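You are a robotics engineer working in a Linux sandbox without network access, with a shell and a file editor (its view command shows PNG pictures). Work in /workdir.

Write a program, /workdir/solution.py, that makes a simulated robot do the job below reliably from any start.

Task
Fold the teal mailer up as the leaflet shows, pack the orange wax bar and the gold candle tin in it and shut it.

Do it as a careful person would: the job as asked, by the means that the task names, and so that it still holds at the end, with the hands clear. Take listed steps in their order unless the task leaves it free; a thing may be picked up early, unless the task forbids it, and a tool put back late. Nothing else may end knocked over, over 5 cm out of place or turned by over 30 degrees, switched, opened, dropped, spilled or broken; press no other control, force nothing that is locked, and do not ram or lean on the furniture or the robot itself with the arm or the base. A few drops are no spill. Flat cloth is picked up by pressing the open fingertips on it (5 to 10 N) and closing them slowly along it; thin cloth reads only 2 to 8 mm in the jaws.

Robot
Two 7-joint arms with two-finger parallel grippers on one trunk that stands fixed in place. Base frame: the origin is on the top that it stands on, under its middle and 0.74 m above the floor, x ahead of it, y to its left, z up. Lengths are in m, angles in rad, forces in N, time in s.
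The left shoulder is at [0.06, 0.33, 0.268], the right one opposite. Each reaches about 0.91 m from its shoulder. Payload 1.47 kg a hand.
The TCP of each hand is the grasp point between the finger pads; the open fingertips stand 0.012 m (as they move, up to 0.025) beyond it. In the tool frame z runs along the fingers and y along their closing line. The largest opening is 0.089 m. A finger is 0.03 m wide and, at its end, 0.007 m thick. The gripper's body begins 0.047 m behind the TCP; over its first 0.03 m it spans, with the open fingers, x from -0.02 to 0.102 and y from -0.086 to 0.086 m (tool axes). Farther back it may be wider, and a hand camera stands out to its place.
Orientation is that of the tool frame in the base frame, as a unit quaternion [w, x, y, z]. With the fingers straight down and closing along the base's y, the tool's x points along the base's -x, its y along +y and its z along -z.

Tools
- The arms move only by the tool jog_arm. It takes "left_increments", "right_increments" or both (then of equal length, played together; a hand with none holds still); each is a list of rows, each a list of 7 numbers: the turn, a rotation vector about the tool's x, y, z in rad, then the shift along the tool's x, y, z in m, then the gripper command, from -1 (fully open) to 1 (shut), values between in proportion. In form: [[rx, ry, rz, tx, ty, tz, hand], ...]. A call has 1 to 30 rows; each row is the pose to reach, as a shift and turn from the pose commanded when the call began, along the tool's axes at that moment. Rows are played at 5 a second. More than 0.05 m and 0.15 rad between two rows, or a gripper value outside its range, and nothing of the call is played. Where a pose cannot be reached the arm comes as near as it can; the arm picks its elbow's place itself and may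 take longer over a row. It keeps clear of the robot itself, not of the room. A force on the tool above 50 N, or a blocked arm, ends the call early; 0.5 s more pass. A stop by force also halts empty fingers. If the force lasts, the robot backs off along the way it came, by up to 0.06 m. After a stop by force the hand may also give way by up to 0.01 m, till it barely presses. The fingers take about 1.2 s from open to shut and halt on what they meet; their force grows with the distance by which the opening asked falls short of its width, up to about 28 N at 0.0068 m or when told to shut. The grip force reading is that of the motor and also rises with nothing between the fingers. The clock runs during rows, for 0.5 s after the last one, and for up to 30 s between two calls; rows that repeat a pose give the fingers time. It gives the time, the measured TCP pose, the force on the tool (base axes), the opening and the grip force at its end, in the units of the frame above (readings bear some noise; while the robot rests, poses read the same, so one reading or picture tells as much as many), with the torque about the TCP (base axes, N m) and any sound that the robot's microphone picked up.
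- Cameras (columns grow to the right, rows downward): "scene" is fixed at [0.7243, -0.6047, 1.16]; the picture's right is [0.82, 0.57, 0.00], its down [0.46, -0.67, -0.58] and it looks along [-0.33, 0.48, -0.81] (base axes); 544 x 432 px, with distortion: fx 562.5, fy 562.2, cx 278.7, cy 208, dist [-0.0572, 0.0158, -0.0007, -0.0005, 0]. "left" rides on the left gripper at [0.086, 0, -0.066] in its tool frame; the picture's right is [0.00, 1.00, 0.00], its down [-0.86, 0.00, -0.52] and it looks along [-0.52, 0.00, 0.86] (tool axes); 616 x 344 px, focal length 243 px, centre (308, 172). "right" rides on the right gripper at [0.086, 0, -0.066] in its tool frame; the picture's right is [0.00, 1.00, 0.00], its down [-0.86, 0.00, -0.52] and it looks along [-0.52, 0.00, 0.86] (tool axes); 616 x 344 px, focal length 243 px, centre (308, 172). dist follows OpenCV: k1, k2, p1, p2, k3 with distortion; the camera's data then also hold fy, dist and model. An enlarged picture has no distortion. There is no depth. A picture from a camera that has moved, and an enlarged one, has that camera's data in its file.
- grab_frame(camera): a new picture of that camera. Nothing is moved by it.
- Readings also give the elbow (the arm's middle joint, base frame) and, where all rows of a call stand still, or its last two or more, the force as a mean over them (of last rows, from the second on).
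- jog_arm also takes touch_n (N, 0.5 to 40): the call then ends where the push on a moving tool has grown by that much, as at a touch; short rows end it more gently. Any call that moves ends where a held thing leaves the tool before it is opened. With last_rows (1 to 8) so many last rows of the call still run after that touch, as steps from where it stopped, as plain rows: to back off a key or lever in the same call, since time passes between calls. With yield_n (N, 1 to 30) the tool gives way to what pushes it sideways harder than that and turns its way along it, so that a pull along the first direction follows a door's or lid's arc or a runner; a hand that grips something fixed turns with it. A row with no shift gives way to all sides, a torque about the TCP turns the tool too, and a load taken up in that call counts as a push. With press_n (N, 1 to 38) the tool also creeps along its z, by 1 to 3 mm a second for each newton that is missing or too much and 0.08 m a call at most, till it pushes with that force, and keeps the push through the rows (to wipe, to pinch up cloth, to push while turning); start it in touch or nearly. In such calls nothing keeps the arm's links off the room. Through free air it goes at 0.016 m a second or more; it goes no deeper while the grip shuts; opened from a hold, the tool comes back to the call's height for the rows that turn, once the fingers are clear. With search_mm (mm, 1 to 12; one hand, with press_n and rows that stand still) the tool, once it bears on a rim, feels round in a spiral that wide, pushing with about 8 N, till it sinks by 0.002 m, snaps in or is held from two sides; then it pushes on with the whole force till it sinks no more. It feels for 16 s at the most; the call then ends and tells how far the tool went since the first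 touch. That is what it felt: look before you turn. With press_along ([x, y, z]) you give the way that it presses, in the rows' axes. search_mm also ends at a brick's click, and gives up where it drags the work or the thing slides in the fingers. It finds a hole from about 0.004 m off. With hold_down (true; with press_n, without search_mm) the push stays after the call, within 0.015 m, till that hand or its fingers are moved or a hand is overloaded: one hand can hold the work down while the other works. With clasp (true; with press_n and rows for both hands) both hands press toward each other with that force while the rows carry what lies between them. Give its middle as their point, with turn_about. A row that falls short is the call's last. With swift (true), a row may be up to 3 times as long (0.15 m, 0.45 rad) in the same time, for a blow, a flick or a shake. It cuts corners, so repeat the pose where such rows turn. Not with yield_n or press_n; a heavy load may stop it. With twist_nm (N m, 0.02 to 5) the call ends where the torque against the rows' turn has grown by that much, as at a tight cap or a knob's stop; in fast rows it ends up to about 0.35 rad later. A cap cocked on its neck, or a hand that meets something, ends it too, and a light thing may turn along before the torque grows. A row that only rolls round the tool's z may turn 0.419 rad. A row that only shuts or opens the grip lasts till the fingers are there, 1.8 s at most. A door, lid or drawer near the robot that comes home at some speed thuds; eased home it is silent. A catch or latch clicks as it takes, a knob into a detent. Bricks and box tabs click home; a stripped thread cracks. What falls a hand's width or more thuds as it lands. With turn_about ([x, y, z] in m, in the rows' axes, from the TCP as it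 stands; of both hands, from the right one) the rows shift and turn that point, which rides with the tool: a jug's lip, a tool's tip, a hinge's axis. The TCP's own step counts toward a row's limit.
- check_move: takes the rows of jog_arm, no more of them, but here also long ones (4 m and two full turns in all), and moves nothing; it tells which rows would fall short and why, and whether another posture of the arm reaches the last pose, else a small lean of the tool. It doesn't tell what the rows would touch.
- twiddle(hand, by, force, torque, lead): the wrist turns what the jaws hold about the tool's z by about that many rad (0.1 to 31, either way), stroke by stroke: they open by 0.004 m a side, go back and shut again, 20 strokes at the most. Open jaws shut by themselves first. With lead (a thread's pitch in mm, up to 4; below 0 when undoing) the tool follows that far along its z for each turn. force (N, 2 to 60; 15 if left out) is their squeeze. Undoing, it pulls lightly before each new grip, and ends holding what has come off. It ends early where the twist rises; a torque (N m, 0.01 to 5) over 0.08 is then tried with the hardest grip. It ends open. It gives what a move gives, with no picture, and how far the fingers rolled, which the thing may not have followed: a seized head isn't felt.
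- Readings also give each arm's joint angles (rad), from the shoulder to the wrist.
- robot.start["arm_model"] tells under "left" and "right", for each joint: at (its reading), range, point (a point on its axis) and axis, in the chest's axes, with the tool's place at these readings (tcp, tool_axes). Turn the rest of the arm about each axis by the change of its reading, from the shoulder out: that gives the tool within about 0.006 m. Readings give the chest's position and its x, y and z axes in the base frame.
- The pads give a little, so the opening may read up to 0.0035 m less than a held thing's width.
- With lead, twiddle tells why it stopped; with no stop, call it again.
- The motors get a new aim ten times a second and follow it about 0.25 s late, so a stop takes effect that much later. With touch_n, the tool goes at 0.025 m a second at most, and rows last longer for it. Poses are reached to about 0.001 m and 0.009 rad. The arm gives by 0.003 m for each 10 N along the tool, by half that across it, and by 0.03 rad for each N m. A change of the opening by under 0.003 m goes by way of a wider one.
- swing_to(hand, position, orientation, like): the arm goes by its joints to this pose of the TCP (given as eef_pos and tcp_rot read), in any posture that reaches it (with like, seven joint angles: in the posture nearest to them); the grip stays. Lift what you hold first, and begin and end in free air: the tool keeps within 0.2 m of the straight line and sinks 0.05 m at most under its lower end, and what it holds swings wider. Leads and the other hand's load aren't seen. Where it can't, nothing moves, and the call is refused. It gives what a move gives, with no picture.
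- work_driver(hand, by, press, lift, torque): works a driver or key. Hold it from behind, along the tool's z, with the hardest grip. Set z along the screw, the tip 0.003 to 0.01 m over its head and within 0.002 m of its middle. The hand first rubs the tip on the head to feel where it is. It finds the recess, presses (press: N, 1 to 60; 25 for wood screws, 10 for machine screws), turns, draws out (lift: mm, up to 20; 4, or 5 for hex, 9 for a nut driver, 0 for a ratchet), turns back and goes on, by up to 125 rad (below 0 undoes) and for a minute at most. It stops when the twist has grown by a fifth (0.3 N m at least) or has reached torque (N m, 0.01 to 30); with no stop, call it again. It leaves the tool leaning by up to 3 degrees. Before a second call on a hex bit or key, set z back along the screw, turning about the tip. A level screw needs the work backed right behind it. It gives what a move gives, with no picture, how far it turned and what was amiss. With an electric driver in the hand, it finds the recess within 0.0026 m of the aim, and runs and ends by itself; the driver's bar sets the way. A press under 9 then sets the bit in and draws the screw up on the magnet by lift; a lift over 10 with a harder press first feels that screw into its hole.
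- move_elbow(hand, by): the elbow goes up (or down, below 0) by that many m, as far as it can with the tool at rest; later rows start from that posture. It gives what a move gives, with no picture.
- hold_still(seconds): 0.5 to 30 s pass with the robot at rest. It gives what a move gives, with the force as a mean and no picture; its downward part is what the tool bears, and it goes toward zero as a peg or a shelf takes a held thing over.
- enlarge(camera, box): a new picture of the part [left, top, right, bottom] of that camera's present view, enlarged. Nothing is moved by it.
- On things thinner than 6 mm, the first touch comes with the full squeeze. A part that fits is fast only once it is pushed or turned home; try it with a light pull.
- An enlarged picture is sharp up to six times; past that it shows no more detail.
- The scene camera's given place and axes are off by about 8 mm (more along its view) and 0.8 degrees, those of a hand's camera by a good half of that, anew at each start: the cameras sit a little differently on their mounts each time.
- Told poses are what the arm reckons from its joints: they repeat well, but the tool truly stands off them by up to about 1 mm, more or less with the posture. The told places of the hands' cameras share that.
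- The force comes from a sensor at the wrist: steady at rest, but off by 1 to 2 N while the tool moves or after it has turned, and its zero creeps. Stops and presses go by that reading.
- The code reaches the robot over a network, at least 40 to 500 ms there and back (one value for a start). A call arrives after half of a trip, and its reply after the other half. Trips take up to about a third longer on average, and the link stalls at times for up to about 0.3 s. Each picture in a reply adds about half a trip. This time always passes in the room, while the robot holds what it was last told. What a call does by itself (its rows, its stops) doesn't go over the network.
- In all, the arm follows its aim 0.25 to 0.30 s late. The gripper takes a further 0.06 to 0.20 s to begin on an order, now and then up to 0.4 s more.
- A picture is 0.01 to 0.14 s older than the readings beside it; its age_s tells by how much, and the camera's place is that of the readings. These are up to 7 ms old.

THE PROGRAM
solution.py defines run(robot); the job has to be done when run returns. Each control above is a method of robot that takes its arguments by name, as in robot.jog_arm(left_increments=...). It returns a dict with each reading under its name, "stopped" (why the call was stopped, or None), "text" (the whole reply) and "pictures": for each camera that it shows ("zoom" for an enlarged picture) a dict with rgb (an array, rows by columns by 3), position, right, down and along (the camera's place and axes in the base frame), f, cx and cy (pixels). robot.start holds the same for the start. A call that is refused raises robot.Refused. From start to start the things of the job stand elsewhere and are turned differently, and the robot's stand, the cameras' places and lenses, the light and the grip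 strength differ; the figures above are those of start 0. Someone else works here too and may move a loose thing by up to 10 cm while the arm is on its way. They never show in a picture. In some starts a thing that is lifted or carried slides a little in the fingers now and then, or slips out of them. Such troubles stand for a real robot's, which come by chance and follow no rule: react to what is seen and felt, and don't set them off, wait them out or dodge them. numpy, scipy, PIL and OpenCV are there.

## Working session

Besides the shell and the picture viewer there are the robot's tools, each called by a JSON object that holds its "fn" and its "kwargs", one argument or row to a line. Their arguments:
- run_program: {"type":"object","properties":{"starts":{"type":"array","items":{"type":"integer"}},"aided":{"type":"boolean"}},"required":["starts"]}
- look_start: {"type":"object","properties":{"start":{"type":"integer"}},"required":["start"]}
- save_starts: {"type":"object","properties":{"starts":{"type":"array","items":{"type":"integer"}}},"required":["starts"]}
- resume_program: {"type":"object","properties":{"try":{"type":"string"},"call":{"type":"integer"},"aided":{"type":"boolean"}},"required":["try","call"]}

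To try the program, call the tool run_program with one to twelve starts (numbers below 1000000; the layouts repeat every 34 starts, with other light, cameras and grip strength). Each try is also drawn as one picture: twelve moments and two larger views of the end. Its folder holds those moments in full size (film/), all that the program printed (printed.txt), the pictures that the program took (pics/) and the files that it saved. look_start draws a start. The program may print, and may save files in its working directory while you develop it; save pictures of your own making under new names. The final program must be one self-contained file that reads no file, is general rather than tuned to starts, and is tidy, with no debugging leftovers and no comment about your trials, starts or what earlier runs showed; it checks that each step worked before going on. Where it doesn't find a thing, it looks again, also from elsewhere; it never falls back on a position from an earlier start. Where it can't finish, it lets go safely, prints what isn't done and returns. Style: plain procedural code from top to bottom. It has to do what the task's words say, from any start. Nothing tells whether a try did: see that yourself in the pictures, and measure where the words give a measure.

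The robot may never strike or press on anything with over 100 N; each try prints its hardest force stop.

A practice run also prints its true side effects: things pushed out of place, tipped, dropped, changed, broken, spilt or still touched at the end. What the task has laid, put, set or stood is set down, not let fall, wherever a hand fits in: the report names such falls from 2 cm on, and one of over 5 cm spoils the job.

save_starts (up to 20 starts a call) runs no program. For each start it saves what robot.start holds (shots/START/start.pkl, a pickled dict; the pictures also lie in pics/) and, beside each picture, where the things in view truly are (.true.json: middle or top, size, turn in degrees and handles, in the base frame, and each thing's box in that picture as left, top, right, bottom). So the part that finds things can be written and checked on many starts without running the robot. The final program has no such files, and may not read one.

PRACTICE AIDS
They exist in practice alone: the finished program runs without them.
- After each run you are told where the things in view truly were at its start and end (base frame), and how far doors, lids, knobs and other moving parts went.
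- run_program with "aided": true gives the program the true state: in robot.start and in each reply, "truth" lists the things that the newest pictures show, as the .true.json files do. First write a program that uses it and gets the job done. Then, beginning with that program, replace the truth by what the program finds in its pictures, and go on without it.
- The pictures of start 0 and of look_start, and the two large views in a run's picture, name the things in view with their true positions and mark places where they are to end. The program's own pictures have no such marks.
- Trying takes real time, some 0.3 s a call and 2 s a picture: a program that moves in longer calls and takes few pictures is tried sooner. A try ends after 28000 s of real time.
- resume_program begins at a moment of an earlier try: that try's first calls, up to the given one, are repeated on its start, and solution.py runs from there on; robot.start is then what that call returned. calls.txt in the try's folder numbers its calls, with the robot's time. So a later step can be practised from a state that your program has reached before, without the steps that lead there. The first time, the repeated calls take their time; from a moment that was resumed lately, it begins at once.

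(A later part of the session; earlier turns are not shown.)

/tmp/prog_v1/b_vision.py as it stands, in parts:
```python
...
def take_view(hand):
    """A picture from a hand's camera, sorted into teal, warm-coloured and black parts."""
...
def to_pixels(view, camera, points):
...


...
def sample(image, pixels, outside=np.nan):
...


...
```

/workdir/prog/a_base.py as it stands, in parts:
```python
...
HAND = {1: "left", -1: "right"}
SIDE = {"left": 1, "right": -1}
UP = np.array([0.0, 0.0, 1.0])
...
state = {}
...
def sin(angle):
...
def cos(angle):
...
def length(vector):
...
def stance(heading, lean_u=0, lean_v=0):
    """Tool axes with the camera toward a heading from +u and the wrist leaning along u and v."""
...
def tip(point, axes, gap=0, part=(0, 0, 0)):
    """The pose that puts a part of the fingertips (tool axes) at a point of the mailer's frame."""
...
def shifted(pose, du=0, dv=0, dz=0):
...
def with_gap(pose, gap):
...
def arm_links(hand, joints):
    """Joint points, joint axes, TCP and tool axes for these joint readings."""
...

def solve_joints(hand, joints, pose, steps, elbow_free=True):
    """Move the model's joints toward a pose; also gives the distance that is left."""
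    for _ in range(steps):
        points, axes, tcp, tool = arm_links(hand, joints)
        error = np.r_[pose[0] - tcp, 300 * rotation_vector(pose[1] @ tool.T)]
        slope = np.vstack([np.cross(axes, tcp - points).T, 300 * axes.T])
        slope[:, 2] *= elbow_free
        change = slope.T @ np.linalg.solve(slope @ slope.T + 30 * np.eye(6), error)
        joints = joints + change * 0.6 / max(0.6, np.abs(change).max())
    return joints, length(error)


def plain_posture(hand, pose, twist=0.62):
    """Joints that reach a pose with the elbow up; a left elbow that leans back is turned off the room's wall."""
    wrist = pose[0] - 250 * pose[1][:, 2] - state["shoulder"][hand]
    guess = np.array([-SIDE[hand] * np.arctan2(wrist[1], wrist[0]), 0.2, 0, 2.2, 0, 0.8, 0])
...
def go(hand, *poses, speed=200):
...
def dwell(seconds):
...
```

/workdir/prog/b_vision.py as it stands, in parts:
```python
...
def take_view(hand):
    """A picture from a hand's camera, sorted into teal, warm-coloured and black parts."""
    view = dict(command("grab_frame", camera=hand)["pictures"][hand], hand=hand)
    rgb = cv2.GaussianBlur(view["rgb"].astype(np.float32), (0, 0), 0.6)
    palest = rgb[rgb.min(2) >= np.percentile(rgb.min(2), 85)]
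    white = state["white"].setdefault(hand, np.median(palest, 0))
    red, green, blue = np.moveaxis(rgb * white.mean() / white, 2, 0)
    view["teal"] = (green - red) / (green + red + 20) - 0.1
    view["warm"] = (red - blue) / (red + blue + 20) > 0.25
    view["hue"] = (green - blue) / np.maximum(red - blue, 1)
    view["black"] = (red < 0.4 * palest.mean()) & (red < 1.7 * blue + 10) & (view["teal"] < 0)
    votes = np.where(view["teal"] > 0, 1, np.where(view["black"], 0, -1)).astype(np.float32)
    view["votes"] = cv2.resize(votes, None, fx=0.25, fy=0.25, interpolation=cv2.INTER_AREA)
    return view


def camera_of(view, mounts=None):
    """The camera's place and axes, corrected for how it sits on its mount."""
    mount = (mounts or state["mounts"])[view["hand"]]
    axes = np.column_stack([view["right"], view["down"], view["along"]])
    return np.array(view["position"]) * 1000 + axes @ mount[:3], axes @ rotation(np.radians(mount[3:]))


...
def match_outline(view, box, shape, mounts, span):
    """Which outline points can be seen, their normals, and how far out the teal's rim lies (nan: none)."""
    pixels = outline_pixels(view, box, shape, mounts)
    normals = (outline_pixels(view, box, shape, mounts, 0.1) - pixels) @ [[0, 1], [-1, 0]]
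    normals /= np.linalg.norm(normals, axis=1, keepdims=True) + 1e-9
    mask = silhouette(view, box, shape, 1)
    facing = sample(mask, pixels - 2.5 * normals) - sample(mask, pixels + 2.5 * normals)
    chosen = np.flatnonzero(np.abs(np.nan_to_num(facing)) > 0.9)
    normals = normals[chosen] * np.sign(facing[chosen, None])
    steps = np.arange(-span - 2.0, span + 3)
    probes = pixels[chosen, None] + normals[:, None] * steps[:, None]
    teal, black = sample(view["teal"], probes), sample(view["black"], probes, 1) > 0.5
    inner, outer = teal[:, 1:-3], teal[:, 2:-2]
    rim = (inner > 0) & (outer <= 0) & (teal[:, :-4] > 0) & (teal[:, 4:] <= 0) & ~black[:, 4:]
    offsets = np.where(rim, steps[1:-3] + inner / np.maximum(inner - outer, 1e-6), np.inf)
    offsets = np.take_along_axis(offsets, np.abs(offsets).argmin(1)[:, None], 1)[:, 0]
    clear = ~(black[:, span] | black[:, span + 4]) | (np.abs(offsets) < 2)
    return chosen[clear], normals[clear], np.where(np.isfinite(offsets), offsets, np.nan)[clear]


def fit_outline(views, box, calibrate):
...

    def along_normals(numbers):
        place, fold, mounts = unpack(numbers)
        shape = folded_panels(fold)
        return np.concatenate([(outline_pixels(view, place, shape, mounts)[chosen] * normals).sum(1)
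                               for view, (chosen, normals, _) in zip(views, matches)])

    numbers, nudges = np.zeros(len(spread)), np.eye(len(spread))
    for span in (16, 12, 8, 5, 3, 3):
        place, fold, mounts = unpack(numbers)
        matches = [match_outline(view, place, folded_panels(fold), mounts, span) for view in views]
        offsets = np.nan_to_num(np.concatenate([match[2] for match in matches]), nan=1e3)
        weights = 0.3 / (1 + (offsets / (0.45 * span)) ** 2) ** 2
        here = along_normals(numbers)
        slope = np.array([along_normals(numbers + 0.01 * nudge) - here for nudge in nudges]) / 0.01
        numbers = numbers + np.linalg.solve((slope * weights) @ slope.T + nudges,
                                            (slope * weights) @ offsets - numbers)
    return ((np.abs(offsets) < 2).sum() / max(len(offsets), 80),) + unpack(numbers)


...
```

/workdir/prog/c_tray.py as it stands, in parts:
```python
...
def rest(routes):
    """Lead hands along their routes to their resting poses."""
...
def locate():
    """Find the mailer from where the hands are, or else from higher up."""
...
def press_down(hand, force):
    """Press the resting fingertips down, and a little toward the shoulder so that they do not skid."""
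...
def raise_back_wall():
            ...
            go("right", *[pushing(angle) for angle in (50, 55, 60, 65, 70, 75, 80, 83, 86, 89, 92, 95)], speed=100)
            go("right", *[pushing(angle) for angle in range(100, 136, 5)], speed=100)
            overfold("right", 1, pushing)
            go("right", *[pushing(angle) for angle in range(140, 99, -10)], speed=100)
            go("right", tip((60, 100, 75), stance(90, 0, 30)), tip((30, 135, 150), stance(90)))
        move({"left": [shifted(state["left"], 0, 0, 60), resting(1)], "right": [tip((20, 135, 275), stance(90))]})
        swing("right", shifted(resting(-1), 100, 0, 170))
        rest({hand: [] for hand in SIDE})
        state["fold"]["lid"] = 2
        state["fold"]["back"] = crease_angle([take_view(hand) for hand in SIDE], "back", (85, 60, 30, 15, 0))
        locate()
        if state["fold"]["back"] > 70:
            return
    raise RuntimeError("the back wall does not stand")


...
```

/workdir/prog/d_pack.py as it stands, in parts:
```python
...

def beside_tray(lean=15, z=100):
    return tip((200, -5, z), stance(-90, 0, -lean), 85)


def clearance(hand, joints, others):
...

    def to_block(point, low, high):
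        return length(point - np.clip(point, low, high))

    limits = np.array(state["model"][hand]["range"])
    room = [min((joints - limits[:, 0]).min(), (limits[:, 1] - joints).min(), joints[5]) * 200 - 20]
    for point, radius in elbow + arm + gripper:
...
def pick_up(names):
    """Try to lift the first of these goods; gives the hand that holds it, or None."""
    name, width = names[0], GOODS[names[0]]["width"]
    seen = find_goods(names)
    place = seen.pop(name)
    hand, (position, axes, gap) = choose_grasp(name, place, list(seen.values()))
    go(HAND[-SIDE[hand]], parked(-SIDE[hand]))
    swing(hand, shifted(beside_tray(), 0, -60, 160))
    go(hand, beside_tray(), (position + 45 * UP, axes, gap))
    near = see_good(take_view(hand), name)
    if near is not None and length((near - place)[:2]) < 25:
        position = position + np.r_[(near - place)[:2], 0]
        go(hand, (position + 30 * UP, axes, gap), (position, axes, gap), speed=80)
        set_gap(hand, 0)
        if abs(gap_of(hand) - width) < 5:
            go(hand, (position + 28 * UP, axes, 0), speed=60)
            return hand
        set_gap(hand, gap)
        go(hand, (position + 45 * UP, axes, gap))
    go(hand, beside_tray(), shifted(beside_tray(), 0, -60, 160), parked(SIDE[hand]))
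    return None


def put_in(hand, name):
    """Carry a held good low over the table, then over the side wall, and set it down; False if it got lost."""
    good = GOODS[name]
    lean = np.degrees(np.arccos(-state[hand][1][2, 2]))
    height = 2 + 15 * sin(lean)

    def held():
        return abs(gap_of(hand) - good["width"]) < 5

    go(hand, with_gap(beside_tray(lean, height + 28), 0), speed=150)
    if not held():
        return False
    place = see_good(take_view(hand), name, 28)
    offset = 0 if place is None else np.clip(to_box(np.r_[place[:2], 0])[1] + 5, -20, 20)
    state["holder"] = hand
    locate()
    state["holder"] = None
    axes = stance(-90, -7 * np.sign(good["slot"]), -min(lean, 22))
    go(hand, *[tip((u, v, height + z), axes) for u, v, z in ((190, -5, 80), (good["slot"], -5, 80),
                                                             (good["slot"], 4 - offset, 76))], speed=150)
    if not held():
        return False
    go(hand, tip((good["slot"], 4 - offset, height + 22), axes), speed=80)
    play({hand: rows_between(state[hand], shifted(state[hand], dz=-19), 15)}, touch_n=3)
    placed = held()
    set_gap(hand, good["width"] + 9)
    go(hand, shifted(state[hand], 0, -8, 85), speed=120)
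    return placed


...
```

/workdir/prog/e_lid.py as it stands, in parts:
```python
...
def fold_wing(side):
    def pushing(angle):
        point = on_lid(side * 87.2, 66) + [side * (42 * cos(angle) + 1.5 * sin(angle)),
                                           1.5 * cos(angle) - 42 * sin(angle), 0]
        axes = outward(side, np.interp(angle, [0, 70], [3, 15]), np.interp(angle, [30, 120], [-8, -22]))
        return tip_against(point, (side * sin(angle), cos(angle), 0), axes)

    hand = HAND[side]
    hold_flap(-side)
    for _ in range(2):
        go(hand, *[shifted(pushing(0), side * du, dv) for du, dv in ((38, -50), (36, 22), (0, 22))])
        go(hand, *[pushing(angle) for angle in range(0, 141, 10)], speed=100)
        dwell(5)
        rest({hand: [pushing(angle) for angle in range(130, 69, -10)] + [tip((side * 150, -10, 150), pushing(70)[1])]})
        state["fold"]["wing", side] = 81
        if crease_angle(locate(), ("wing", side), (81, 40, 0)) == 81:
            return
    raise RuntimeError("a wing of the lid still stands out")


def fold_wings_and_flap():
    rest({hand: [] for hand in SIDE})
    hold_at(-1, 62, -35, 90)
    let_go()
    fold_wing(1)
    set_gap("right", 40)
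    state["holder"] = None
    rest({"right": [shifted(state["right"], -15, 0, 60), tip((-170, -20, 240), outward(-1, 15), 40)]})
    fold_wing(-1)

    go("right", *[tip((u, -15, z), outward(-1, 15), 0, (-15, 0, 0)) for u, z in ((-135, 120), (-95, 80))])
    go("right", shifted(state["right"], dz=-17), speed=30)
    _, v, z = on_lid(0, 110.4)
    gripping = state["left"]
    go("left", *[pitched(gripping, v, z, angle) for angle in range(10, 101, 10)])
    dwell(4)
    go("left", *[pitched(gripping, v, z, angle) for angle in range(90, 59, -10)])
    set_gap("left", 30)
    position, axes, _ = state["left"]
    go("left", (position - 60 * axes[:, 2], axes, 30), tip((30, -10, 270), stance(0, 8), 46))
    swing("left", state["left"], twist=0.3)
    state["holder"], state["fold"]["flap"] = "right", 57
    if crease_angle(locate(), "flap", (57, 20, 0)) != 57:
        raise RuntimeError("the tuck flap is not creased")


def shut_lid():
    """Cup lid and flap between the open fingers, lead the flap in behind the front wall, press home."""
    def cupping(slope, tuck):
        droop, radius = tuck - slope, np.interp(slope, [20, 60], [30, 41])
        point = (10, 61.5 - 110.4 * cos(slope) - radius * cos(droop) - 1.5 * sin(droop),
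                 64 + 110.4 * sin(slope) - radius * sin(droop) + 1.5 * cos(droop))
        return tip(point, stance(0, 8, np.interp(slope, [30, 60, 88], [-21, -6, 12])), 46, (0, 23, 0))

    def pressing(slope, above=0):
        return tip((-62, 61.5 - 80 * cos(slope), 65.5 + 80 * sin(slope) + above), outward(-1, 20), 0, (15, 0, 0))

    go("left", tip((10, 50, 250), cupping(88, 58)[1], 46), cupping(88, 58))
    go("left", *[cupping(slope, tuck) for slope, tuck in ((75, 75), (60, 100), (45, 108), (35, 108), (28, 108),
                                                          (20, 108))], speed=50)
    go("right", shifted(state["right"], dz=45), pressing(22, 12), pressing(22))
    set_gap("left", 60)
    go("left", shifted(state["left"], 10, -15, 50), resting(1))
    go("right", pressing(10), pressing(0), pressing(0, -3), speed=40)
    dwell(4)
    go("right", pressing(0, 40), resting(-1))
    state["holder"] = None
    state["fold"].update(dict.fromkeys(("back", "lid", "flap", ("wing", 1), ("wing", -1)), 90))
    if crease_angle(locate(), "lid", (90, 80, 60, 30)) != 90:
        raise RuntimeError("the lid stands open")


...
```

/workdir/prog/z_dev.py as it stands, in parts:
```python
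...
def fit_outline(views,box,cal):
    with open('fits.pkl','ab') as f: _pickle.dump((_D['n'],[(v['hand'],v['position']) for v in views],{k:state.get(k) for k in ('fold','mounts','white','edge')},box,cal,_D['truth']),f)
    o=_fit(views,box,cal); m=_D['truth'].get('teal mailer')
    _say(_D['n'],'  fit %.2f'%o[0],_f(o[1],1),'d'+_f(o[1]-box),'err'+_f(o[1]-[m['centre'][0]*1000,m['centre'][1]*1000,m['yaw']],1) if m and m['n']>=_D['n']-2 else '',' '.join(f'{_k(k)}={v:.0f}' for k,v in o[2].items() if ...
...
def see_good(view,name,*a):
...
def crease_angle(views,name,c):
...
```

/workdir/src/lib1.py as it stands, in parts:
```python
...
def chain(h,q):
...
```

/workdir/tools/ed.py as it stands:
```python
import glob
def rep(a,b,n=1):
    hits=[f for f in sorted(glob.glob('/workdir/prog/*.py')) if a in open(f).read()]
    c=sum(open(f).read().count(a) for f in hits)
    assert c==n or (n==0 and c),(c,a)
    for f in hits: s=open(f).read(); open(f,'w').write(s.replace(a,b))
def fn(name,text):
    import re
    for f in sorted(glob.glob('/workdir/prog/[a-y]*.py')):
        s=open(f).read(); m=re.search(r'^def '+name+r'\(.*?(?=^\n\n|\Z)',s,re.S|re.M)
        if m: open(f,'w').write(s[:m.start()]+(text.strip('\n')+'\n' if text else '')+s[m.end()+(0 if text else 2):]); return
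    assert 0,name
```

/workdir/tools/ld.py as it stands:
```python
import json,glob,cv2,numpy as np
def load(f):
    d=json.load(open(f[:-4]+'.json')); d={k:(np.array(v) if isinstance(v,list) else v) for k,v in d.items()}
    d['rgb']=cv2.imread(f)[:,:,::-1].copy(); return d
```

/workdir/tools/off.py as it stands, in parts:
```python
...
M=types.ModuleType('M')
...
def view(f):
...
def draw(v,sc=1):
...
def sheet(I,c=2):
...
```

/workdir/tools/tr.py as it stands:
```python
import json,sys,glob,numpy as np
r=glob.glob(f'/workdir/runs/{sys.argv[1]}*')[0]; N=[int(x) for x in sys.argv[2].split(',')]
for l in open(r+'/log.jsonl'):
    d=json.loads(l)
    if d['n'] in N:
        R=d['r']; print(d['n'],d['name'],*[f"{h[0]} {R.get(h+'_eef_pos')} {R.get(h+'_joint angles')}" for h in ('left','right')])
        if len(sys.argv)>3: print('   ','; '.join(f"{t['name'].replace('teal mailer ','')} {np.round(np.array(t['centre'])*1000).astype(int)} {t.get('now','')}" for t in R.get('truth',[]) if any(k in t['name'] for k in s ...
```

```bash
cd /workdir && tools/s l . 190 | grep -v '|  $' | tail -n +9
```

```text
256 464s slide_to L R g2.9 | M(339 -38 2 90 0) bar(329 -74 12 -180 0) tin(328 -7 13 -117 0) 
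257 465s slide_to swing_to left | bar(329 -75 12 180 0) 
259   fit 0.83 (338.7 -35.5 89.9) d(-0 -1 -0) err(-0.3 3.5 -0.1) back=84 lid=5
261 469s let_go R | be+=90 
265   fit 0.95 (338.4 -38.7 89.6) d(-0 -3 -0) err(-0.6 -0.7 -0.4) back=82 lid=6 o+=89
267 476s hold_flap R g2.9 | tk=3 
269 481s fold_wing L | w+=137 
271 490s fold_wing L | w+=80 
273   fit 0.90 (337.3 -40.0 89.0) d(-1 -1 -1) err(-0.7 -1.0 -1.0) back=82 lid=7
   check w+ 81 (0 -63 -125)
278   fit 0.90 (337.8 -37.2 89.1) d(0 3 0) err(-0.2 1.8 -0.9) back=84 lid=4 o-=88
281 504s fold_wing R | M(338 -40 2 89 0) 
282 509s fold_wing R | w-=140 tin(330 -8 13 -119 0) 
284 518s fold_wing R | w-=82 
286   fit 0.84 (338.2 -38.4 88.3) d(0 -1 -1) err(-0.8 1.6 -0.7) back=85 lid=3
   check w- 81 (0 -39 -69)
289 527s fold_wings_a L g2.9 Fr(-0 2 9) | tk=101 M(339 -38 3 89 1) bar(329 -74 13 178 1) tin(330 -6 15 -119 1) 
291 534s fold_wings_a L g2.9 Fr(-0 1 9) | tk=62 
292 536s fold_wings_a L Fr(1 1 8) | tk=58 tin(330 -7 13 -119 0) 
296   fit 0.84 (338.0 -37.2 88.8) d(-0 1 0) err(-1.0 0.8 -0.2) back=85 lid=4
   check flap 57 (0 -8 -323)
== 7 shut_lid call 296 edge 401.0 F=90 B=84 fe+=90 be-=90 be+=90 o-=90 t-=82 i-=97 o+=90 t+=80 i+=99 lid=4 w-=82 w+=80 tk=58 M(339 -38 2 89 0) bar(329 -74 12 179 0) tin(330 -7 13 -119 0)
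297 542s shut_lid L Fr(1 1 8) | lid=2 tk=72 
298 547s shut_lid L e(1 -3 1) g47.5 Fr(-1 1 8) | t-=86 i-=93 t+=95 i+=85 lid=73 w-=89 w+=88 M(317 -43 2 100 0) bar(315 -81 12 -170 0) tin(302 -15 13 -107 0) 
299 548s shut_lid R | lid=78 tk=60 M(292 -45 2 99 0) bar(291 -83 12 -171 0) tin(279 -15 13 -108 0) 
300 550s shut_lid L | lid=73 M(280 -46 2 100 0) bar(280 -84 12 -170 0) tin(267 -16 13 -108 0) 
301 552s shut_lid L | B=86 
302 554s shut_lid R | lid=85 tk=62 M(278 -46 2 99 0) bar(278 -85 12 -171 0) 
304 561s shut_lid R | lid=53 tk=59 M(276 -47 2 98 0) bar(276 -85 12 -171 0) tin(264 -16 13 -109 0) 
306   fit 0.10 (335.7 -37.9 95.9) d(-2 -1 7) err(59.7 9.1 -2.1) back=90 lid=90
306   fit 0.65 (275.9 -45.0 97.8) d(3 -3 -2) err(-0.1 2.0 -0.2) back=85 lid=90
   check lid 60 (0 50 198 -168)
FAILED RuntimeError('the lid stands open')
```

```bash
cd /workdir && cut -c1-250 runs/040_start5/say.txt | sed -E 's/ [lr](fe|be|o|t|i)=[0-9]+\??//g' | tail -32; cat src/e21.py | tail -25; ls runs/051_start1/film
```

```text
171 355.6  r e(-0.5 -0.0 -0.5) Fl(-0.7 -0.3 2.6) Fr(2.2 -0.8 -0.4) | F=90 lid=68 lw=89 rw=88 tk=109 M318,-50,2 91  
172 357.0  l e(-0.2 0.6 -0.2) Fl(-0.6 1.1 -1.3) Fr(2.1 -0.7 -0.3) | F=90 lid=69 lw=89 rw=88 tk=104 M314,-50,2 91  
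173 358.7  l e(0.4 0.4 -0.5) Fl(-0.2 1.1 -0.9) Fr(2.3 -0.7 -0.8) | F=90 B=91 lid=69 lw=89 rw=88 tk=104 M314,-50,2 91  
174 360.1  r e(-0.7 0.2 0.7) Fl(-0.3 0.9 -1.1) Fr(2.4 -0.9 2.1) | F=90 B=91 lid=78 lw=89 rw=89 tk=99 M315,-51,2 91  
175 361.2  r e(-0.7 0.2 0.3) Fl(-0.3 1.0 -1.4) Fr(3.4 -0.9 1.6) | F=89 B=91 lid=89 lw=89 rw=89 tk=91 M315,-51,2 91  
176 362.1  r e(-0.5 0.5 0.6) Fl(-0.3 1.2 -1.3) Fr(2.9 -0.7 1.8) | F=89 B=91 lid=91 lw=89 rw=89 tk=89 M315,-51,2 91  
178 368.0 wait F=89 B=91 lid=91 lw=89 rw=89 tk=89 M315,-51,2 91
179 369.1  r e(-1.2 0.4 -0.2) Fl(-0.6 1.1 -1.1) Fr(2.2 -0.6 -0.5) | F=89 B=91 lid=91 lw=89 rw=89 tk=88 M315,-51,2 91  
181 380.1 wait F=89 B=91 lid=91 lw=89 rw=89 tk=88 M315,-51,2 91
182 410.7 wait F=89 B=91 lid=91 lw=89 rw=89 tk=88 M315,-51,2 91
def run(robot):
    begin(robot); S['box']=(np.zeros(3),turn(UP,90)); S['joints']='right'
    V=lambda x,y,z,R:(np.array([x,y,z]),R,0.089)
    swing('right',V(0.34,-0.22,0.28,O(-90))); swing('left',V(0.34,0.14,0.28,O(-90)))
    snap('left'); snap('right'); snap('scene')
    both([V(0.26,0.10,0.24,O(0))],[V(0.26,-0.22,0.24,O(180))]); snap('left'); snap('right')
    true_box()
    both([V(0.45,0.25,0.28,O(-90))],[P(-20,40,200,O(-90,0,15),89)]); snap('right')
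    for b in ([100,0,320,160],[300,0,520,160],[200,100,420,260]): call('enlarge',camera='right',box=b)
    def ear(s,out,z): return P(s*(145+out),-90,z+2.4,O(90-90*s,0,-20),0,-15)
    go('right',P(-100,-60,150,O(-150,0,-10)),ear(-1,8,30))
    go('left',ear(1,8,130),ear(1,8,30)); true_box(); snap('left'); snap('right')
    both([ear(1,8,0),ear(1,-2.5,0)],[ear(-1,8,0),ear(-1,-2.5,0)],speed=0.03)
    c,B=S['box']; a=np.degrees(np.arctan2(B[1,0],B[0,0]))
    for k in (0.25,0.5,0.75,1):
        S['box']=(c+(np.array([0.22,-0.12,0])-c)*k,turn(UP,a+(90-a)*k))
        both([ear(1,-2.5,0)],[ear(-1,-2.5,0)],speed=0.04)
    both([ear(1,8,0),ear(1,8,60)],[ear(-1,8,0),ear(-1,8,60)])
00_446s.png
01_470s.png
02_470s.png
03_496s.png
04_496s.png
05_522s.png
06_522s.png
07_552s.png
08_552s.png
09_563s.png
10_563s.png
11_564s.png
```

```bash
cd /workdir && cut -c1-250 runs/039_start5/say.txt | sed -E 's/ [lr](fe|be|o|t|i)=[0-9]+\??//g' | tail -22; for f in e18 e19 e20; do echo "# $f"; grep -n "cup\|press\|P(" src/$f.py | head -12; done; python tools/tr.py 051 298,299 2>&1 | head -30
```

```text
149 323.7  r e(-0.6 1.1 -1.2) Fl(-0.4 1.0 -0.9) Fr(2.3 -0.9 -0.6) | F=90 B=85 lid=4 lw=81 rw=81 M323,-51,2 90  
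150 325.0  r e(-0.4 -0.3 3.6) Fl(-0.5 0.8 -0.9) Fr(1.6 2.3 8.7) | F=90 B=85 lid=4 lw=81 rw=81 M323,-51,2 90  
151 327.7  l e(0.5 -0.8 0.1) g3.3 Fl(-0.8 -0.6 0.4) Fr(2.8 1.3 8.2) | F=90 B=85 lid=5 lw=81 rw=81 tk=49 M322,-50,2 90  
152 330.4  l e(0.0 -0.7 0.0) g2.9 Fl(1.1 0.2 1.8) Fr(2.5 1.0 7.6) | F=90 B=85? lid=5 lw=81 rw=81 tk=99 M322,-51,2 90  
153 335.1 wait F=90 B=85? lid=5 lw=81 rw=81 tk=99 M322,-51,2 90
154 338.3  l e(0.0 -0.1 -0.1) g3.3 Fl(1.0 0.9 0.5) Fr(1.6 0.6 7.6) | F=90 B=85 lid=4 lw=81 rw=81 tk=60 M322,-51,2 90  
155 339.6  l e(-0.7 1.0 -1.0) Fl(-0.5 1.3 -0.6) Fr(1.9 0.7 7.6) | F=90 B=85 lid=4 lw=81 rw=81 tk=57 M322,-51,2 90  
156 340.7  l e(-0.4 0.7 -0.5) Fl(-0.3 1.3 -0.4) Fr(1.8 0.7 7.9) | F=90 B=85 lid=4 lw=81 rw=81 tk=57 M322,-51,2 90  
158 344.3  l e(0.1 1.8 -0.7) Fl(-0.3 0.8 -0.7) Fr(1.7 0.5 7.5) | F=90 B=85 lid=6 lw=81 rw=81? tk=62 M322,-51,2 90  
160 346.1  l e(-0.2 0.8 0.3) Fl(-1.1 1.1 1.1) Fr(2.0 0.4 7.3) | F=90 B=89 lid=14 lw=81 rw=81 tk=80 M322,-51,2 90  
161 347.6  l e(-0.5 0.3 1.7) g46.9 Fl(0.4 2.5 5.2) Fr(2.0 0.4 7.2) | F=90 B=91 lid=23 lw=82 rw=81 tk=108 M322,-51,2 90  
165 350.2  l e(-0.6 -1.1 1.8) g46.9 Fl(-1.1 -0.2 3.8) Fr(2.1 0.1 6.7) | F=90 B=91 lid=37 lw=87 rw=87 tk=115 M322,-51,2 90  
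166 351.3  l e(-0.5 -0.9 1.8) g47.5 Fl(-1.5 -0.4 4.6) Fr(2.1 0.0 7.0) | F=90 B=91 lid=47 lw=88 rw=88 tk=116 M322,-51,2 90  
169 352.8  l e(-0.4 -1.8 2.6) g47.5 Fl(0.0 -1.2 4.8) Fr(2.1 0.1 6.9) | F=90 B=91 lid=54 lw=88 rw=88 tk=115 M322,-51,2 90  
170 353.9  l e(0.1 -2.4 2.2) g47.5 Fl(-0.6 -2.1 4.5) Fr(3.4 0.4 6.9) | F=90 B=91 lid=67 lw=88 rw=88 tk=111 M320,-50,2 91  
# e18
4:    go('left',P(170,-40,190,O(0,15)))
6:    go('right',rel('right',gap=40)); go('right',rel('right',du=-15,dz=60),P(-170,0,240,O(180,-15)))
7:    go('left',P(150,-10,260,O(0,15)))
9:    go('right',P(-200,0,170,O(180,-10)))
11:    go('left',P(30,-10,270,O(0,8)),P(10,50,250,cup(88,40)[1],46),cup(88,40)); snap('left')
12:    for e,phi in ((85,60),(75,75),(68,90),(60,100),(50,108)): go('left',cup(e,phi),speed=0.06); snap('left')
# e19
5:    go('right',P(-130,-15,120,R,0,-15),P(-95,-15,80,R,0,-15))
6:    go('right',P(-95,-15,63,R,0,-15),speed=0.03)
8:    go('left',P(30,-10,270,O(0,8)),P(10,50,250,cup(88,40)[1],46),cup(88,58)); snap('left')
10:        go('left',cup(e,phi),speed=0.06)
# e20
5:    def lid(e,r=80,d=0): return P(-62,61.5-r*cos(e),65.5+r*sin(e)+d,R,0,15)
7:    go('left',rel('left',gap=60)); go('left',rel('left',du=10,dv=-15,dz=50),P(120,-20,170,O(0,8)))
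298 jog_arm l [0.3727, -0.0229, 0.1025] [0.482, 0.323, 0.239, 2.018, 0.302, 1.031, 2.084] r [0.3507, -0.1544, 0.086] [0.386, -0.23, 0.089, 2.786, 0.536, 0.511, 1.616]
299 jog_arm l [0.37, -0.0241, 0.1013] [0.483, 0.323, 0.243, 2.023, 0.302, 1.028, 2.084] r [0.3493, -0.0934, 0.124] [0.447, -0.258, 0.147, 2.698, 0.616, 0.578, 1.686]
```

```bash
cd /workdir && cat tools/off.py; ls runs/049_start1/pics | grep png | tr '\n' ' '
```

```text
# offline helpers: load the program, feed it saved pictures
import sys,glob,json,os,time; sys.path.insert(0,'/workdir/tools')
from ld import *
import types
M=types.ModuleType('M')
for f in sorted(glob.glob('/workdir/prog/[a-y]_*.py')): exec(compile(open(f).read(),f,'exec'),M.__dict__)
np.set_printoptions(precision=2,suppress=True,linewidth=200)
def reset(): M.state.update(white={},mounts={h:np.zeros(6) for h in M.SIDE},fold={},box=np.array([220,-70,90.]))
def view(f):
    h='left' if 'left' in f else 'right'; M.command=lambda *a,**k:{'pictures':{h:load(f)}}; v=M.take_view(h); v['file']=f; return v
def draw(v,sc=1):
    S=M.state; im=v['rgb'][:,:,::-1].copy(); im[v['black']]=(90,0,90); im=cv2.resize(im,None,fx=sc,fy=sc); sh=M.folded_panels(S['fold'])
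    ch,n,off=M.match_outline(v,S['box'],sh,S['mounts'],3); px=M.outline_pixels(v,S['box'],sh,S['mounts'])[ch]
    for p,o in zip(px,off): cv2.circle(im,tuple(np.round((p+.5)*sc-.5).astype(int)),1,(0,255,255) if abs(o)<2 else (0,0,255),-1)
    cv2.putText(im,os.path.basename(v['file'])[:-4],(3,14),0,0.5,(255,0,0),1)
    return im
def sheet(I,c=2):
    I=I+[I[0]*0]*(-len(I)%c); cv2.imwrite('/workdir/view/a.png',np.vstack([np.hstack(I[k:k+c]) for k in range(0,len(I),c)]))
187_right.png 189_left.png 190_right.png 196_left.png 197_right.png 216_left.png 217_right.png 221_left.png 222_right.png 237_left.png 238_right.png 245_left.png 250_right.png 256_right.png 257_left.png 258_right.png 268_left.png 273_right.png 279_right.png 280_left.png 281_right.png 
```

```bash
cd /workdir && cat > tools/fits.py <<'P'
# fits.py RUN [calls]: draw logged fits
import sys,pickle; sys.path.insert(0,'/workdir/tools')
from off import *
def records(d):
    P=[(f[:-5]+'.png',np.array(json.load(open(f))['position'])) for f in sorted(glob.glob(d+'/pics/*_[lr]*.json'))]
    if not os.path.exists(d+'/fits.pkl'): return
    f=open(d+'/fits.pkl','rb'); last=None; at=0
    while 1:
        try: n,vs,st,box,cal,truth=pickle.load(f)
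        except EOFError: return
        if n==last: continue
        last=n; files=[]
        for h,p in vs:
            c=[k for k,(g,q) in enumerate(P) if k>=at and h in os.path.basename(g) and np.abs(q-p).max()<2e-4]
            if c: files.append(P[c[0]][0]); at=c[0]+1
        if len(files)==len(vs): yield n,files,st,box,cal,truth
def setup(rec):
    n,files,st,box,cal,truth=rec; M.state.update(pickle.loads(pickle.dumps(st)),box=box); return [view(f) for f in files]
if __name__=='__main__':
    I=[]
    for a in sys.argv[1:]:
        r,c=a.split(':'); d=sorted(glob.glob(f'/workdir/runs/{r}*'))[0]
        for rec in records(d):
            if str(rec[0]) in c.split(','):
                V=setup(rec); o=M.fit_outline(V,rec[3],rec[4]); M.state.update(box=o[1],fold=o[2],mounts=o[3]); print(rec[0],o[0],o[1]); I+=[draw(v) for v in V]
    sheet(I)
P
python tools/fits.py 049:220,241 047:109 051:259
```

```text
220 0.48656716417910445 [ 331.73 -156.34   90.17]
241 0.5646687697160884 [ 326.53 -156.89   89.46]
109 0.4454022988505747 [ 342.15 -132.41   91.29]
259 0.8278688524590164 [338.73 -35.5   89.86]
```

View /workdir/view/a.png

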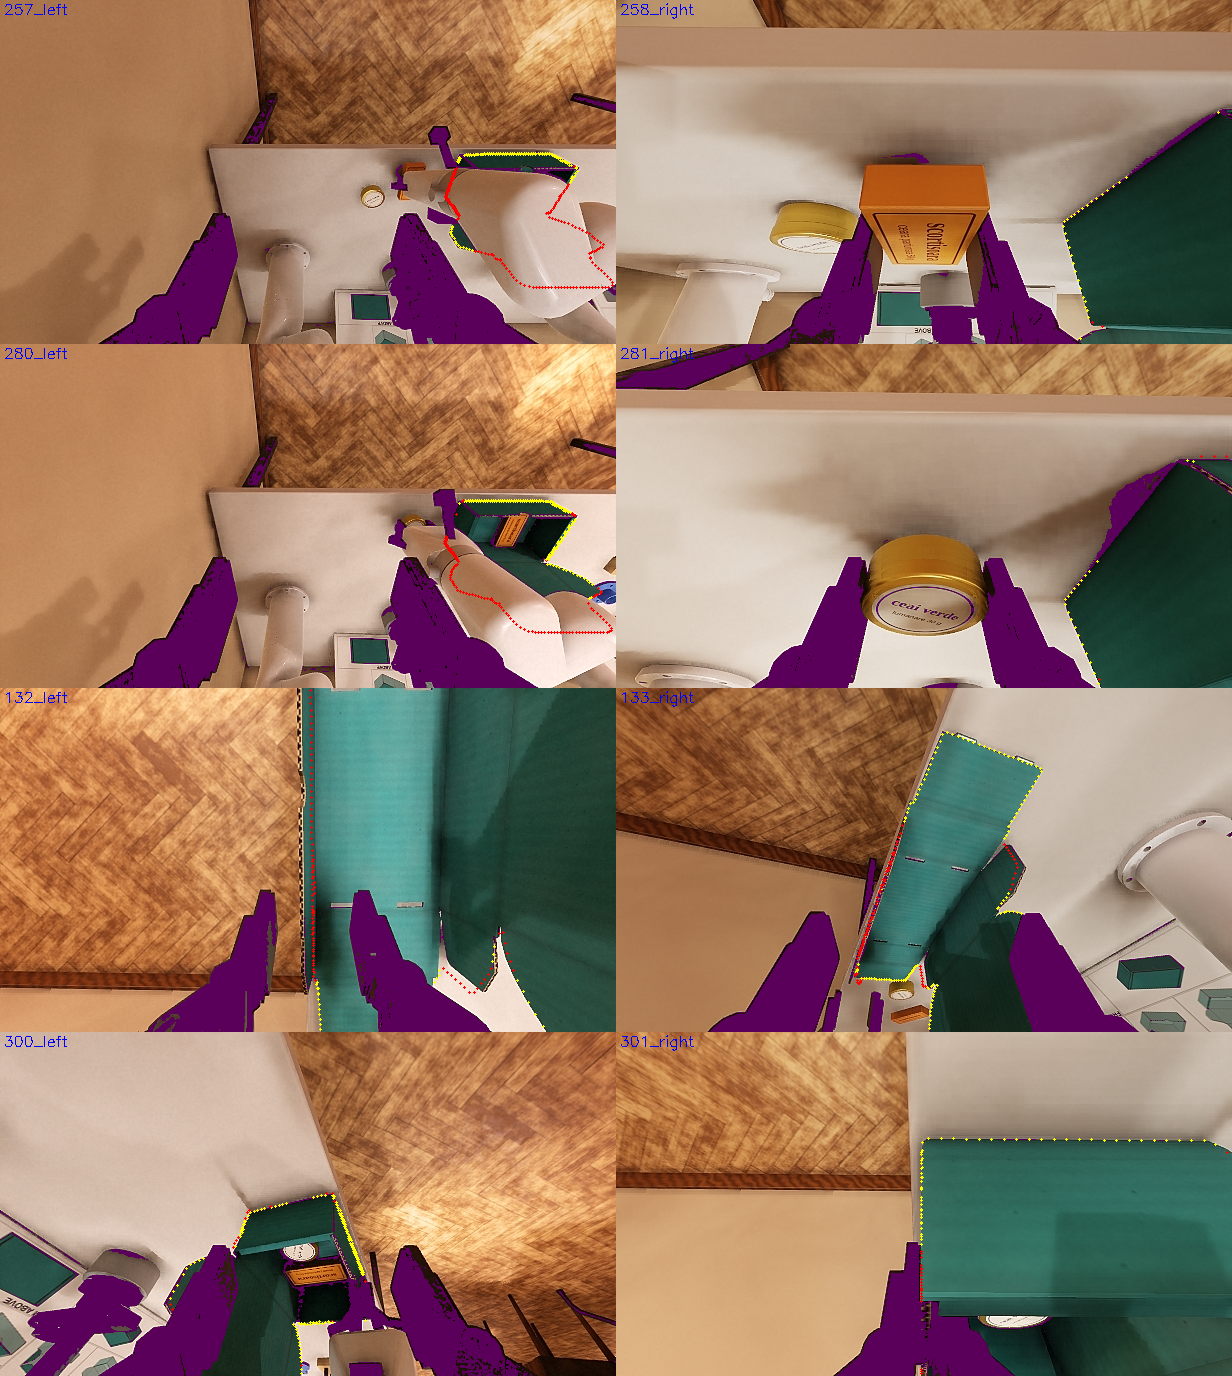

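```bash
cd /workdir && python - <<'P'
import sys; sys.path.insert(0,'tools')
from ed import *
rep('''def solve_joints(''','''def arm_balls(hand, joints):
    """Balls (middle, radius) that stand for the elbow, the forearm and the gripper."""
    points, axes, tcp, tool = arm_links(hand, joints)
    bend = points[4] + axes[4] * ((points[3] - points[4]) @ axes[4])
    elbow = [(points[2], 60)] + [(point + axes[3] * k, 60) for point in (points[3], bend) for k in (-85, 85)]
    forearm = [(bend + (points[4] - bend) * k, 55) for k in (0.25, 0.5, 0.75, 1)]
    gripper = [(tcp + tool @ ball[:3], ball[3]) for ball in (
        (0, 0, -90, 50), (0, 0, -160, 50), (0, 0, -205, 50), (0, 0, -250, 50), (93, 0, -78, 33),
        (0, 70, -50, 18), (0, -70, -50, 18), (-40, 0, -100, 25))]
    return elbow, forearm, gripper


def solve_joints(''')
rep('''    points, axes, tcp, tool = arm_links(hand, joints)
    forearm = points[4] + axes[4] * ((points[3] - points[4]) @ axes[4])
    elbow = [(points[2], 60)] + [(p + axes[3] * k, 60) for p in (points[3], forearm) for k in (-85, 85)]
    arm = [(forearm + (points[4] - forearm) * k, 55) for k in (0.25, 0.5, 0.75, 1)]
    gripper = [(tcp + tool @ ball[:3], ball[3]) for ball in (
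        (0, 0, -90, 50), (0, 0, -160, 50), (0, 0, -250, 50), (93, 0, -78, 33),
        (0, 70, -50, 18), (0, -70, -50, 18), (-40, 0, -100, 25))]

    def to_block(point, low, high):
        return length(point - np.clip(point, low, high))

''','''    def to_block(point, low, high):
        return length(point - np.clip(point, low, high))

    elbow, arm, gripper = arm_balls(hand, joints)
''')
rep('''    view["black"] = (red < 0.4 * palest.mean()) & (red < 1.7 * blue + 10) & (view["teal"] < 0)
''','''    black = (red < 0.4 * palest.mean()) & (red < 1.7 * blue + 10)
    view["black"] = (black | arm_mask(view, HAND[-SIDE[hand]])) & (view["teal"] < 0)
''')
rep('''def camera_of(''','''def arm_mask(view, hand):
    """The pixels that an arm may cover."""
    camera, mask = camera_of(view), np.zeros(view["teal"].shape, np.uint8)
    for middle, radius in itertools.chain(*arm_balls(hand, state["reading"][hand + "_joint angles"])):
        depth = (middle - camera[0]) @ camera[1][:, 2]
        if depth > 1.5 * radius:
            cv2.circle(mask, to_pixels(view, camera, middle[None])[0].astype(int).tolist(),
                       int(1.1 * view["f"] * radius / depth), 1, -1)
    return mask > 0


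def camera_of(''')
rep('"black"','"hidden"',0)
rep("sorted into teal, warm-coloured and black parts.","sorted into teal parts, warm-coloured ones and those the robot hides.")
rep('''    teal, black = sample(''','''    teal, hidden = sample(''')
rep('~black[:, 4:]','~hidden[:, 4:]'); rep('~(black[:, span] | black[:, span + 4])','~(hidden[:, span] | hidden[:, span + 4])')
rep('for span in (16, 12, 8, 5, 3, 3):','for span in (16, 12, 8, 5, 4, 4):')
rep('return ((np.abs(offsets) < 2).sum()','return ((np.abs(offsets) < 3).sum()')
rep('''        state["fold"]["lid"] = 2
''','''        state["fold"].update({"lid": 2, ("back ear", 1): -10, ("back ear", -1): -10})
''')
# packing
fn('beside_tray','''
def beside_tray(lean=15, z=100, gap=85):
    return tip((200, -5, z), stance(-90, 0, -lean), gap)
''')
rep('go(hand, with_gap(beside_tray(lean, height + 28), 0), speed=150)','go(hand, with_gap(beside_tray(lean, height + 30, good["width"]), 0), speed=150)')
rep('see_good(take_view(hand), name, 28)','see_good(take_view(hand), name, 30)')
rep('(position + 28 * UP, axes, 0)','(position + 30 * UP, axes, 0)')
rep('4 - offset','5 - offset',2)
# lid
rep('''    go("right", shifted(state["right"], dz=-17), speed=30)
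''','''    go("right", shifted(state["right"], dz=-15), speed=30)
    press_down("right", 24)
''')
fn('shut_lid','''
def shut_lid():
    """Cup lid and flap between the open fingers, lead the flap in behind the front wall, press home."""
    def cupping(slope, tuck):
        droop, radius = tuck - slope, np.interp(slope, [20, 60], [30, 41])
        point = (10, 61.5 - 110.4 * cos(slope) - radius * cos(droop) - 1.5 * sin(droop),
                 64 + 110.4 * sin(slope) - radius * sin(droop) + 1.5 * cos(droop))
        return tip(point, stance(0, 8, np.interp(slope, [30, 60, 88], [-21, -6, 12])), 46, (0, 23, 0))

    def pressing(slope, radius, lean):
        return tip((10, 57 - radius * cos(slope), 67.5 + radius * sin(slope)), stance(0, 8, lean), 46, (0, -23, 0))

    go("left", tip((10, 50, 250), cupping(88, 58)[1], 46), cupping(88, 58))
    for slope, tuck in ((75, 75), (60, 100), (45, 108), (35, 108), (28, 106), (20, 100)):
        go("left", cupping(slope, tuck), speed=50)
    for p in (pressing(17, 75, -8), pressing(10, 82, 5), pressing(0, 85, 5), pressing(-3, 85, 5)):
        go("left", p, speed=40)
    dwell(4)
    rest({hand: [shifted(state[hand], dz=50)] for hand in SIDE})
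    state["holder"] = None
    state["fold"].update(dict.fromkeys(("back", "lid", "flap", ("wing", 1), ("wing", -1)), 90))
    if crease_angle(locate(), "lid", (90, 80, 60, 30)) != 90:
        raise RuntimeError("the lid stands open")
''')
rep("('fold','mounts','white','edge')}","('fold','mounts','white','edge','model','chest')}|{'reading':{k:v for k,v in state['reading'].items() if 'joint' in k}}")
P
sed -i "s/v\['black'\]/v['hidden']/" tools/off.py; tools/mk 8 049_start1 6
```

```text
resume at call 247
```

{"fn": "resume_program", "kwargs": {
  "try": "049_start1",
  "call": 247,
  "aided": true
}}

```text
start 1: the program ran to its end; ended at 568 s after 69 calls; force stops 0; side effects: none; picture: runs/052_start1/film.png
truly, at the start (base frame, m): teal mailer middle [0.181, -0.077, 0.002], turned 122.0 degrees; orange wax bar middle [0.212, 0.272, 0.009], turned -130.0 degrees; teal mailer inside top [0.178, -0.079, 0.003], turned 122.0 degrees; gold candle tin middle [0.284, 0.117, 0.01], turned -51.0 degrees; teal mailer left front ear middle [0.318, -0.132, 0.002], turned to -0.0 degrees (shut 90.0, open 0.0); teal mailer front wall middle [0.255, -0.03, 0.002], turned to 0.0 degrees (shut 90.0, open 0.0); teal mailer left outer wall middle [0.25, -0.187, 0.002], turned to 0.0 degrees (shut 90.0, open 0.0); teal mailer left wall top middle [0.269, -0.216, 0.002], turned to 0.0 degrees (shut 90.0, open 0.0); teal mailer left inner wall middle [0.287, -0.245, 0.002], turned to 0.0 degrees (shut 90.0, open 0.0); teal mailer left back ear middle [0.172, -0.224, 0.002], turned to 0.0 degrees (shut 90.0, open 0.0); teal mailer right front ear middle [0.19, 0.071, 0.002], turned to -0.0 degrees (shut 90.0, open 0.0); teal mailer back wall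 middle [0.106, -0.124, 0.002], turned to -0.0 degrees (shut 90.0, open 0.0); teal mailer right outer wall middle [0.112, 0.033, 0.002], turned to -0.0 degrees (shut 90.0, open 0.0); teal mailer right wall top middle [0.093, 0.063, 0.002], turned to 0.0 degrees (shut 90.0, open 0.0); teal mailer left lid wing middle [0.092, -0.263, 0.002], turned to 0.0 degrees (shut 90.0, open 0.0)
truly, at the end (base frame, m): teal mailer middle [0.301, -0.038, 0.002], turned 96.0 degrees; orange wax bar middle [0.296, -0.075, 0.012], turned -174.0 degrees; teal mailer inside top [0.297, -0.038, 0.003], turned 96.0 degrees; gold candle tin middle [0.29, -0.007, 0.013], turned -111.0 degrees; teal mailer left lid wing middle [0.281, -0.131, 0.114], turned to 81.6 degrees (shut 90.0, open 0.0); teal mailer left wall top middle [0.311, -0.133, 0.065], turned to 85.9 degrees (shut 90.0, open 0.0); teal mailer right wall top middle [0.292, 0.057, 0.065], turned to 90.1 degrees (shut 90.0, open 0.0); teal mailer right lid wing middle [0.263, 0.05, 0.114], turned to 80.0 degrees (shut 90.0, open 0.0); teal mailer left outer wall middle [0.311, -0.136, 0.033], turned to 89.6 degrees (shut 90.0, open 0.0); teal mailer left inner wall middle [0.31, -0.129, 0.034], turned to 93.4 degrees (shut 90.0, open 0.0); teal mailer right outer wall middle [0.291, 0.06, 0.033], turned to 89.5 degrees (shut 90.0, open 0.0); teal mailer right inner wall middle [0.292, 0.053, 0.034], turned to 89.3 degrees (shut 90.0, open 0.0); teal mailer tuck flap middle [0.287, -0.039, 0.18], turned to 62.4 degrees (shut 90.0, open 0.0); teal mailer left back ear middle [0.276, -0.136, 0.034], turned to 89.5 degrees (shut 90.0, open 0.0); teal mailer right back ear middle [0.257, 0.053, 0.034], turned to 89.4 degrees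 (shut 90.0, open 0.0); teal mailer front wall middle [0.358, -0.032, 0.033], turned to 89.7 degrees (shut 90.0, open 0.0)
truly, parts that move: teal mailer left front ear turns from 90 (shut) to 0 (open) degrees: -0 at the start, -0 to -0 on the way, -0 at the end; teal mailer front wall turns from 90 (shut) to 0 (open) degrees: 0 at the start, 0 to 89.9 on the way, 89.7 at the end; teal mailer left outer wall turns from 90 (shut) to 0 (open) degrees: 0 at the start, 0 to 89.8 on the way, 89.6 at the end; teal mailer left wall top turns from 90 (shut) to 0 (open) degrees: 0 at the start, 0 to 85.9 on the way, 85.9 at the end; teal mailer left inner wall turns from 90 (shut) to 0 (open) degrees: 0 at the start, 0 to 97.2 on the way, 93.4 at the end; teal mailer left back ear turns from 90 (shut) to 0 (open) degrees: 0 at the start, 0 to 89.7 on the way, 89.5 at the end; teal mailer right front ear turns from 90 (shut) to 0 (open) degrees: -0 at the start, -0 to 89.5 on the way, 89.5 at the end; teal mailer back wall turns from 90 (shut) to 0 (open) degrees: -0 at the start, -0 to 84.1 on the way, 83.8 at the end
```

```bash
cd /workdir && tools/s l . 190 | grep -v '|  $' | grep -A40 'check w-'
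```

```text
   check w- 81 (0 -42 -59)
290 528s fold_wings_a L g3.2 Fr(0 3 21) | tk=101 
292 535s fold_wings_a L g2.9 Fr(-0 2 21) | tk=63 
293 536s fold_wings_a L Fr(1 2 20) | tk=58 
297   fit 0.86 (339.1 -38.0 88.7) d(0 -0 0) err(-0.9 1.0 -0.3) back=85 lid=3
   check flap 57 (0 -42 -349)
== 7 shut_lid call 297 edge 401.0 F=90 B=84 fe+=90 be-=90 be+=90 o-=90 t-=82 i-=97 o+=90 t+=80 i+=99 lid=3 w-=82 w+=80 tk=58 M(340 -39 2 89 0) bar(330 -75 12 179 0) tin(331 -8 13 -119 0)
298 543s shut_lid L Fr(1 2 20) | lid=1 tk=64 
299 545s shut_lid L e(-0 -2 7) g48.4 Fl(2 1 10) Fr(1 2 20) | lid=16 tk=62 
300 547s shut_lid L e(-0 -2 3) g49.1 Fr(0 2 20) | t-=85 i-=95 t+=85 i+=94 lid=25 tk=88 
301 549s shut_lid L e(-0 -2 7) g48.8 | lid=29 tk=101 !!['STOP stopped in row 3 (left hand): the held thing left the tool; the comman']
302 550s shut_lid L e(-1 -1 6) g50.8 Fl(2 2 16) | t+=91 i+=89 lid=32 w-=84 tk=112 
303 552s shut_lid L | lid=24 tk=97 M(314 -38 2 92 0) bar(307 -74 12 -178 0) tin(304 -7 13 -115 0) 
304 553s shut_lid L e(-0 2 -2) | lid=19 w-=82 tk=83 M(309 -37 2 94 0) bar(303 -74 12 -176 0) tin(298 -6 13 -113 0) 
305 554s shut_lid L e(-1 1 -2) | tk=64 M(302 -38 2 95 0) bar(297 -75 12 -175 0) tin(290 -7 13 -112 0) 
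313   fit 0.29 (325.8 -34.6 94.7) d(-13 3 6) err(24.8 3.4 -1.3) back=88 lid=89
313   fit 0.80 (301.3 -37.0 95.1) d(2 1 -1) err(0.3 1.0 -0.9) back=85 lid=91
   check lid 30 (0 -60 -137 552)
FAILED RuntimeError('the lid stands open')
```

```bash
cd /workdir && python - <<'P'
import sys; sys.path.insert(0,'tools')
from ed import *
rep('np.interp(angle, [30, 120], [-8, -22]))','np.interp(angle, [30, 150], [-8, -30]))')
rep('for angle in range(0, 141, 10)], speed=100)','for angle in range(0, 155, 11)], speed=100)')
rep('for angle in range(130, 69, -10)] + [tip((side * 150','for angle in range(140, 69, -10)] + [tip((side * 150')
rep('state["fold"]["wing", side] = 81','state["fold"]["wing", side] = 89')
rep('(81, 40, 0)) == 81','(89, 40, 0)) == 89')
P
tools/mk 8 049_start1 6
```

```text
resume at call 247
```

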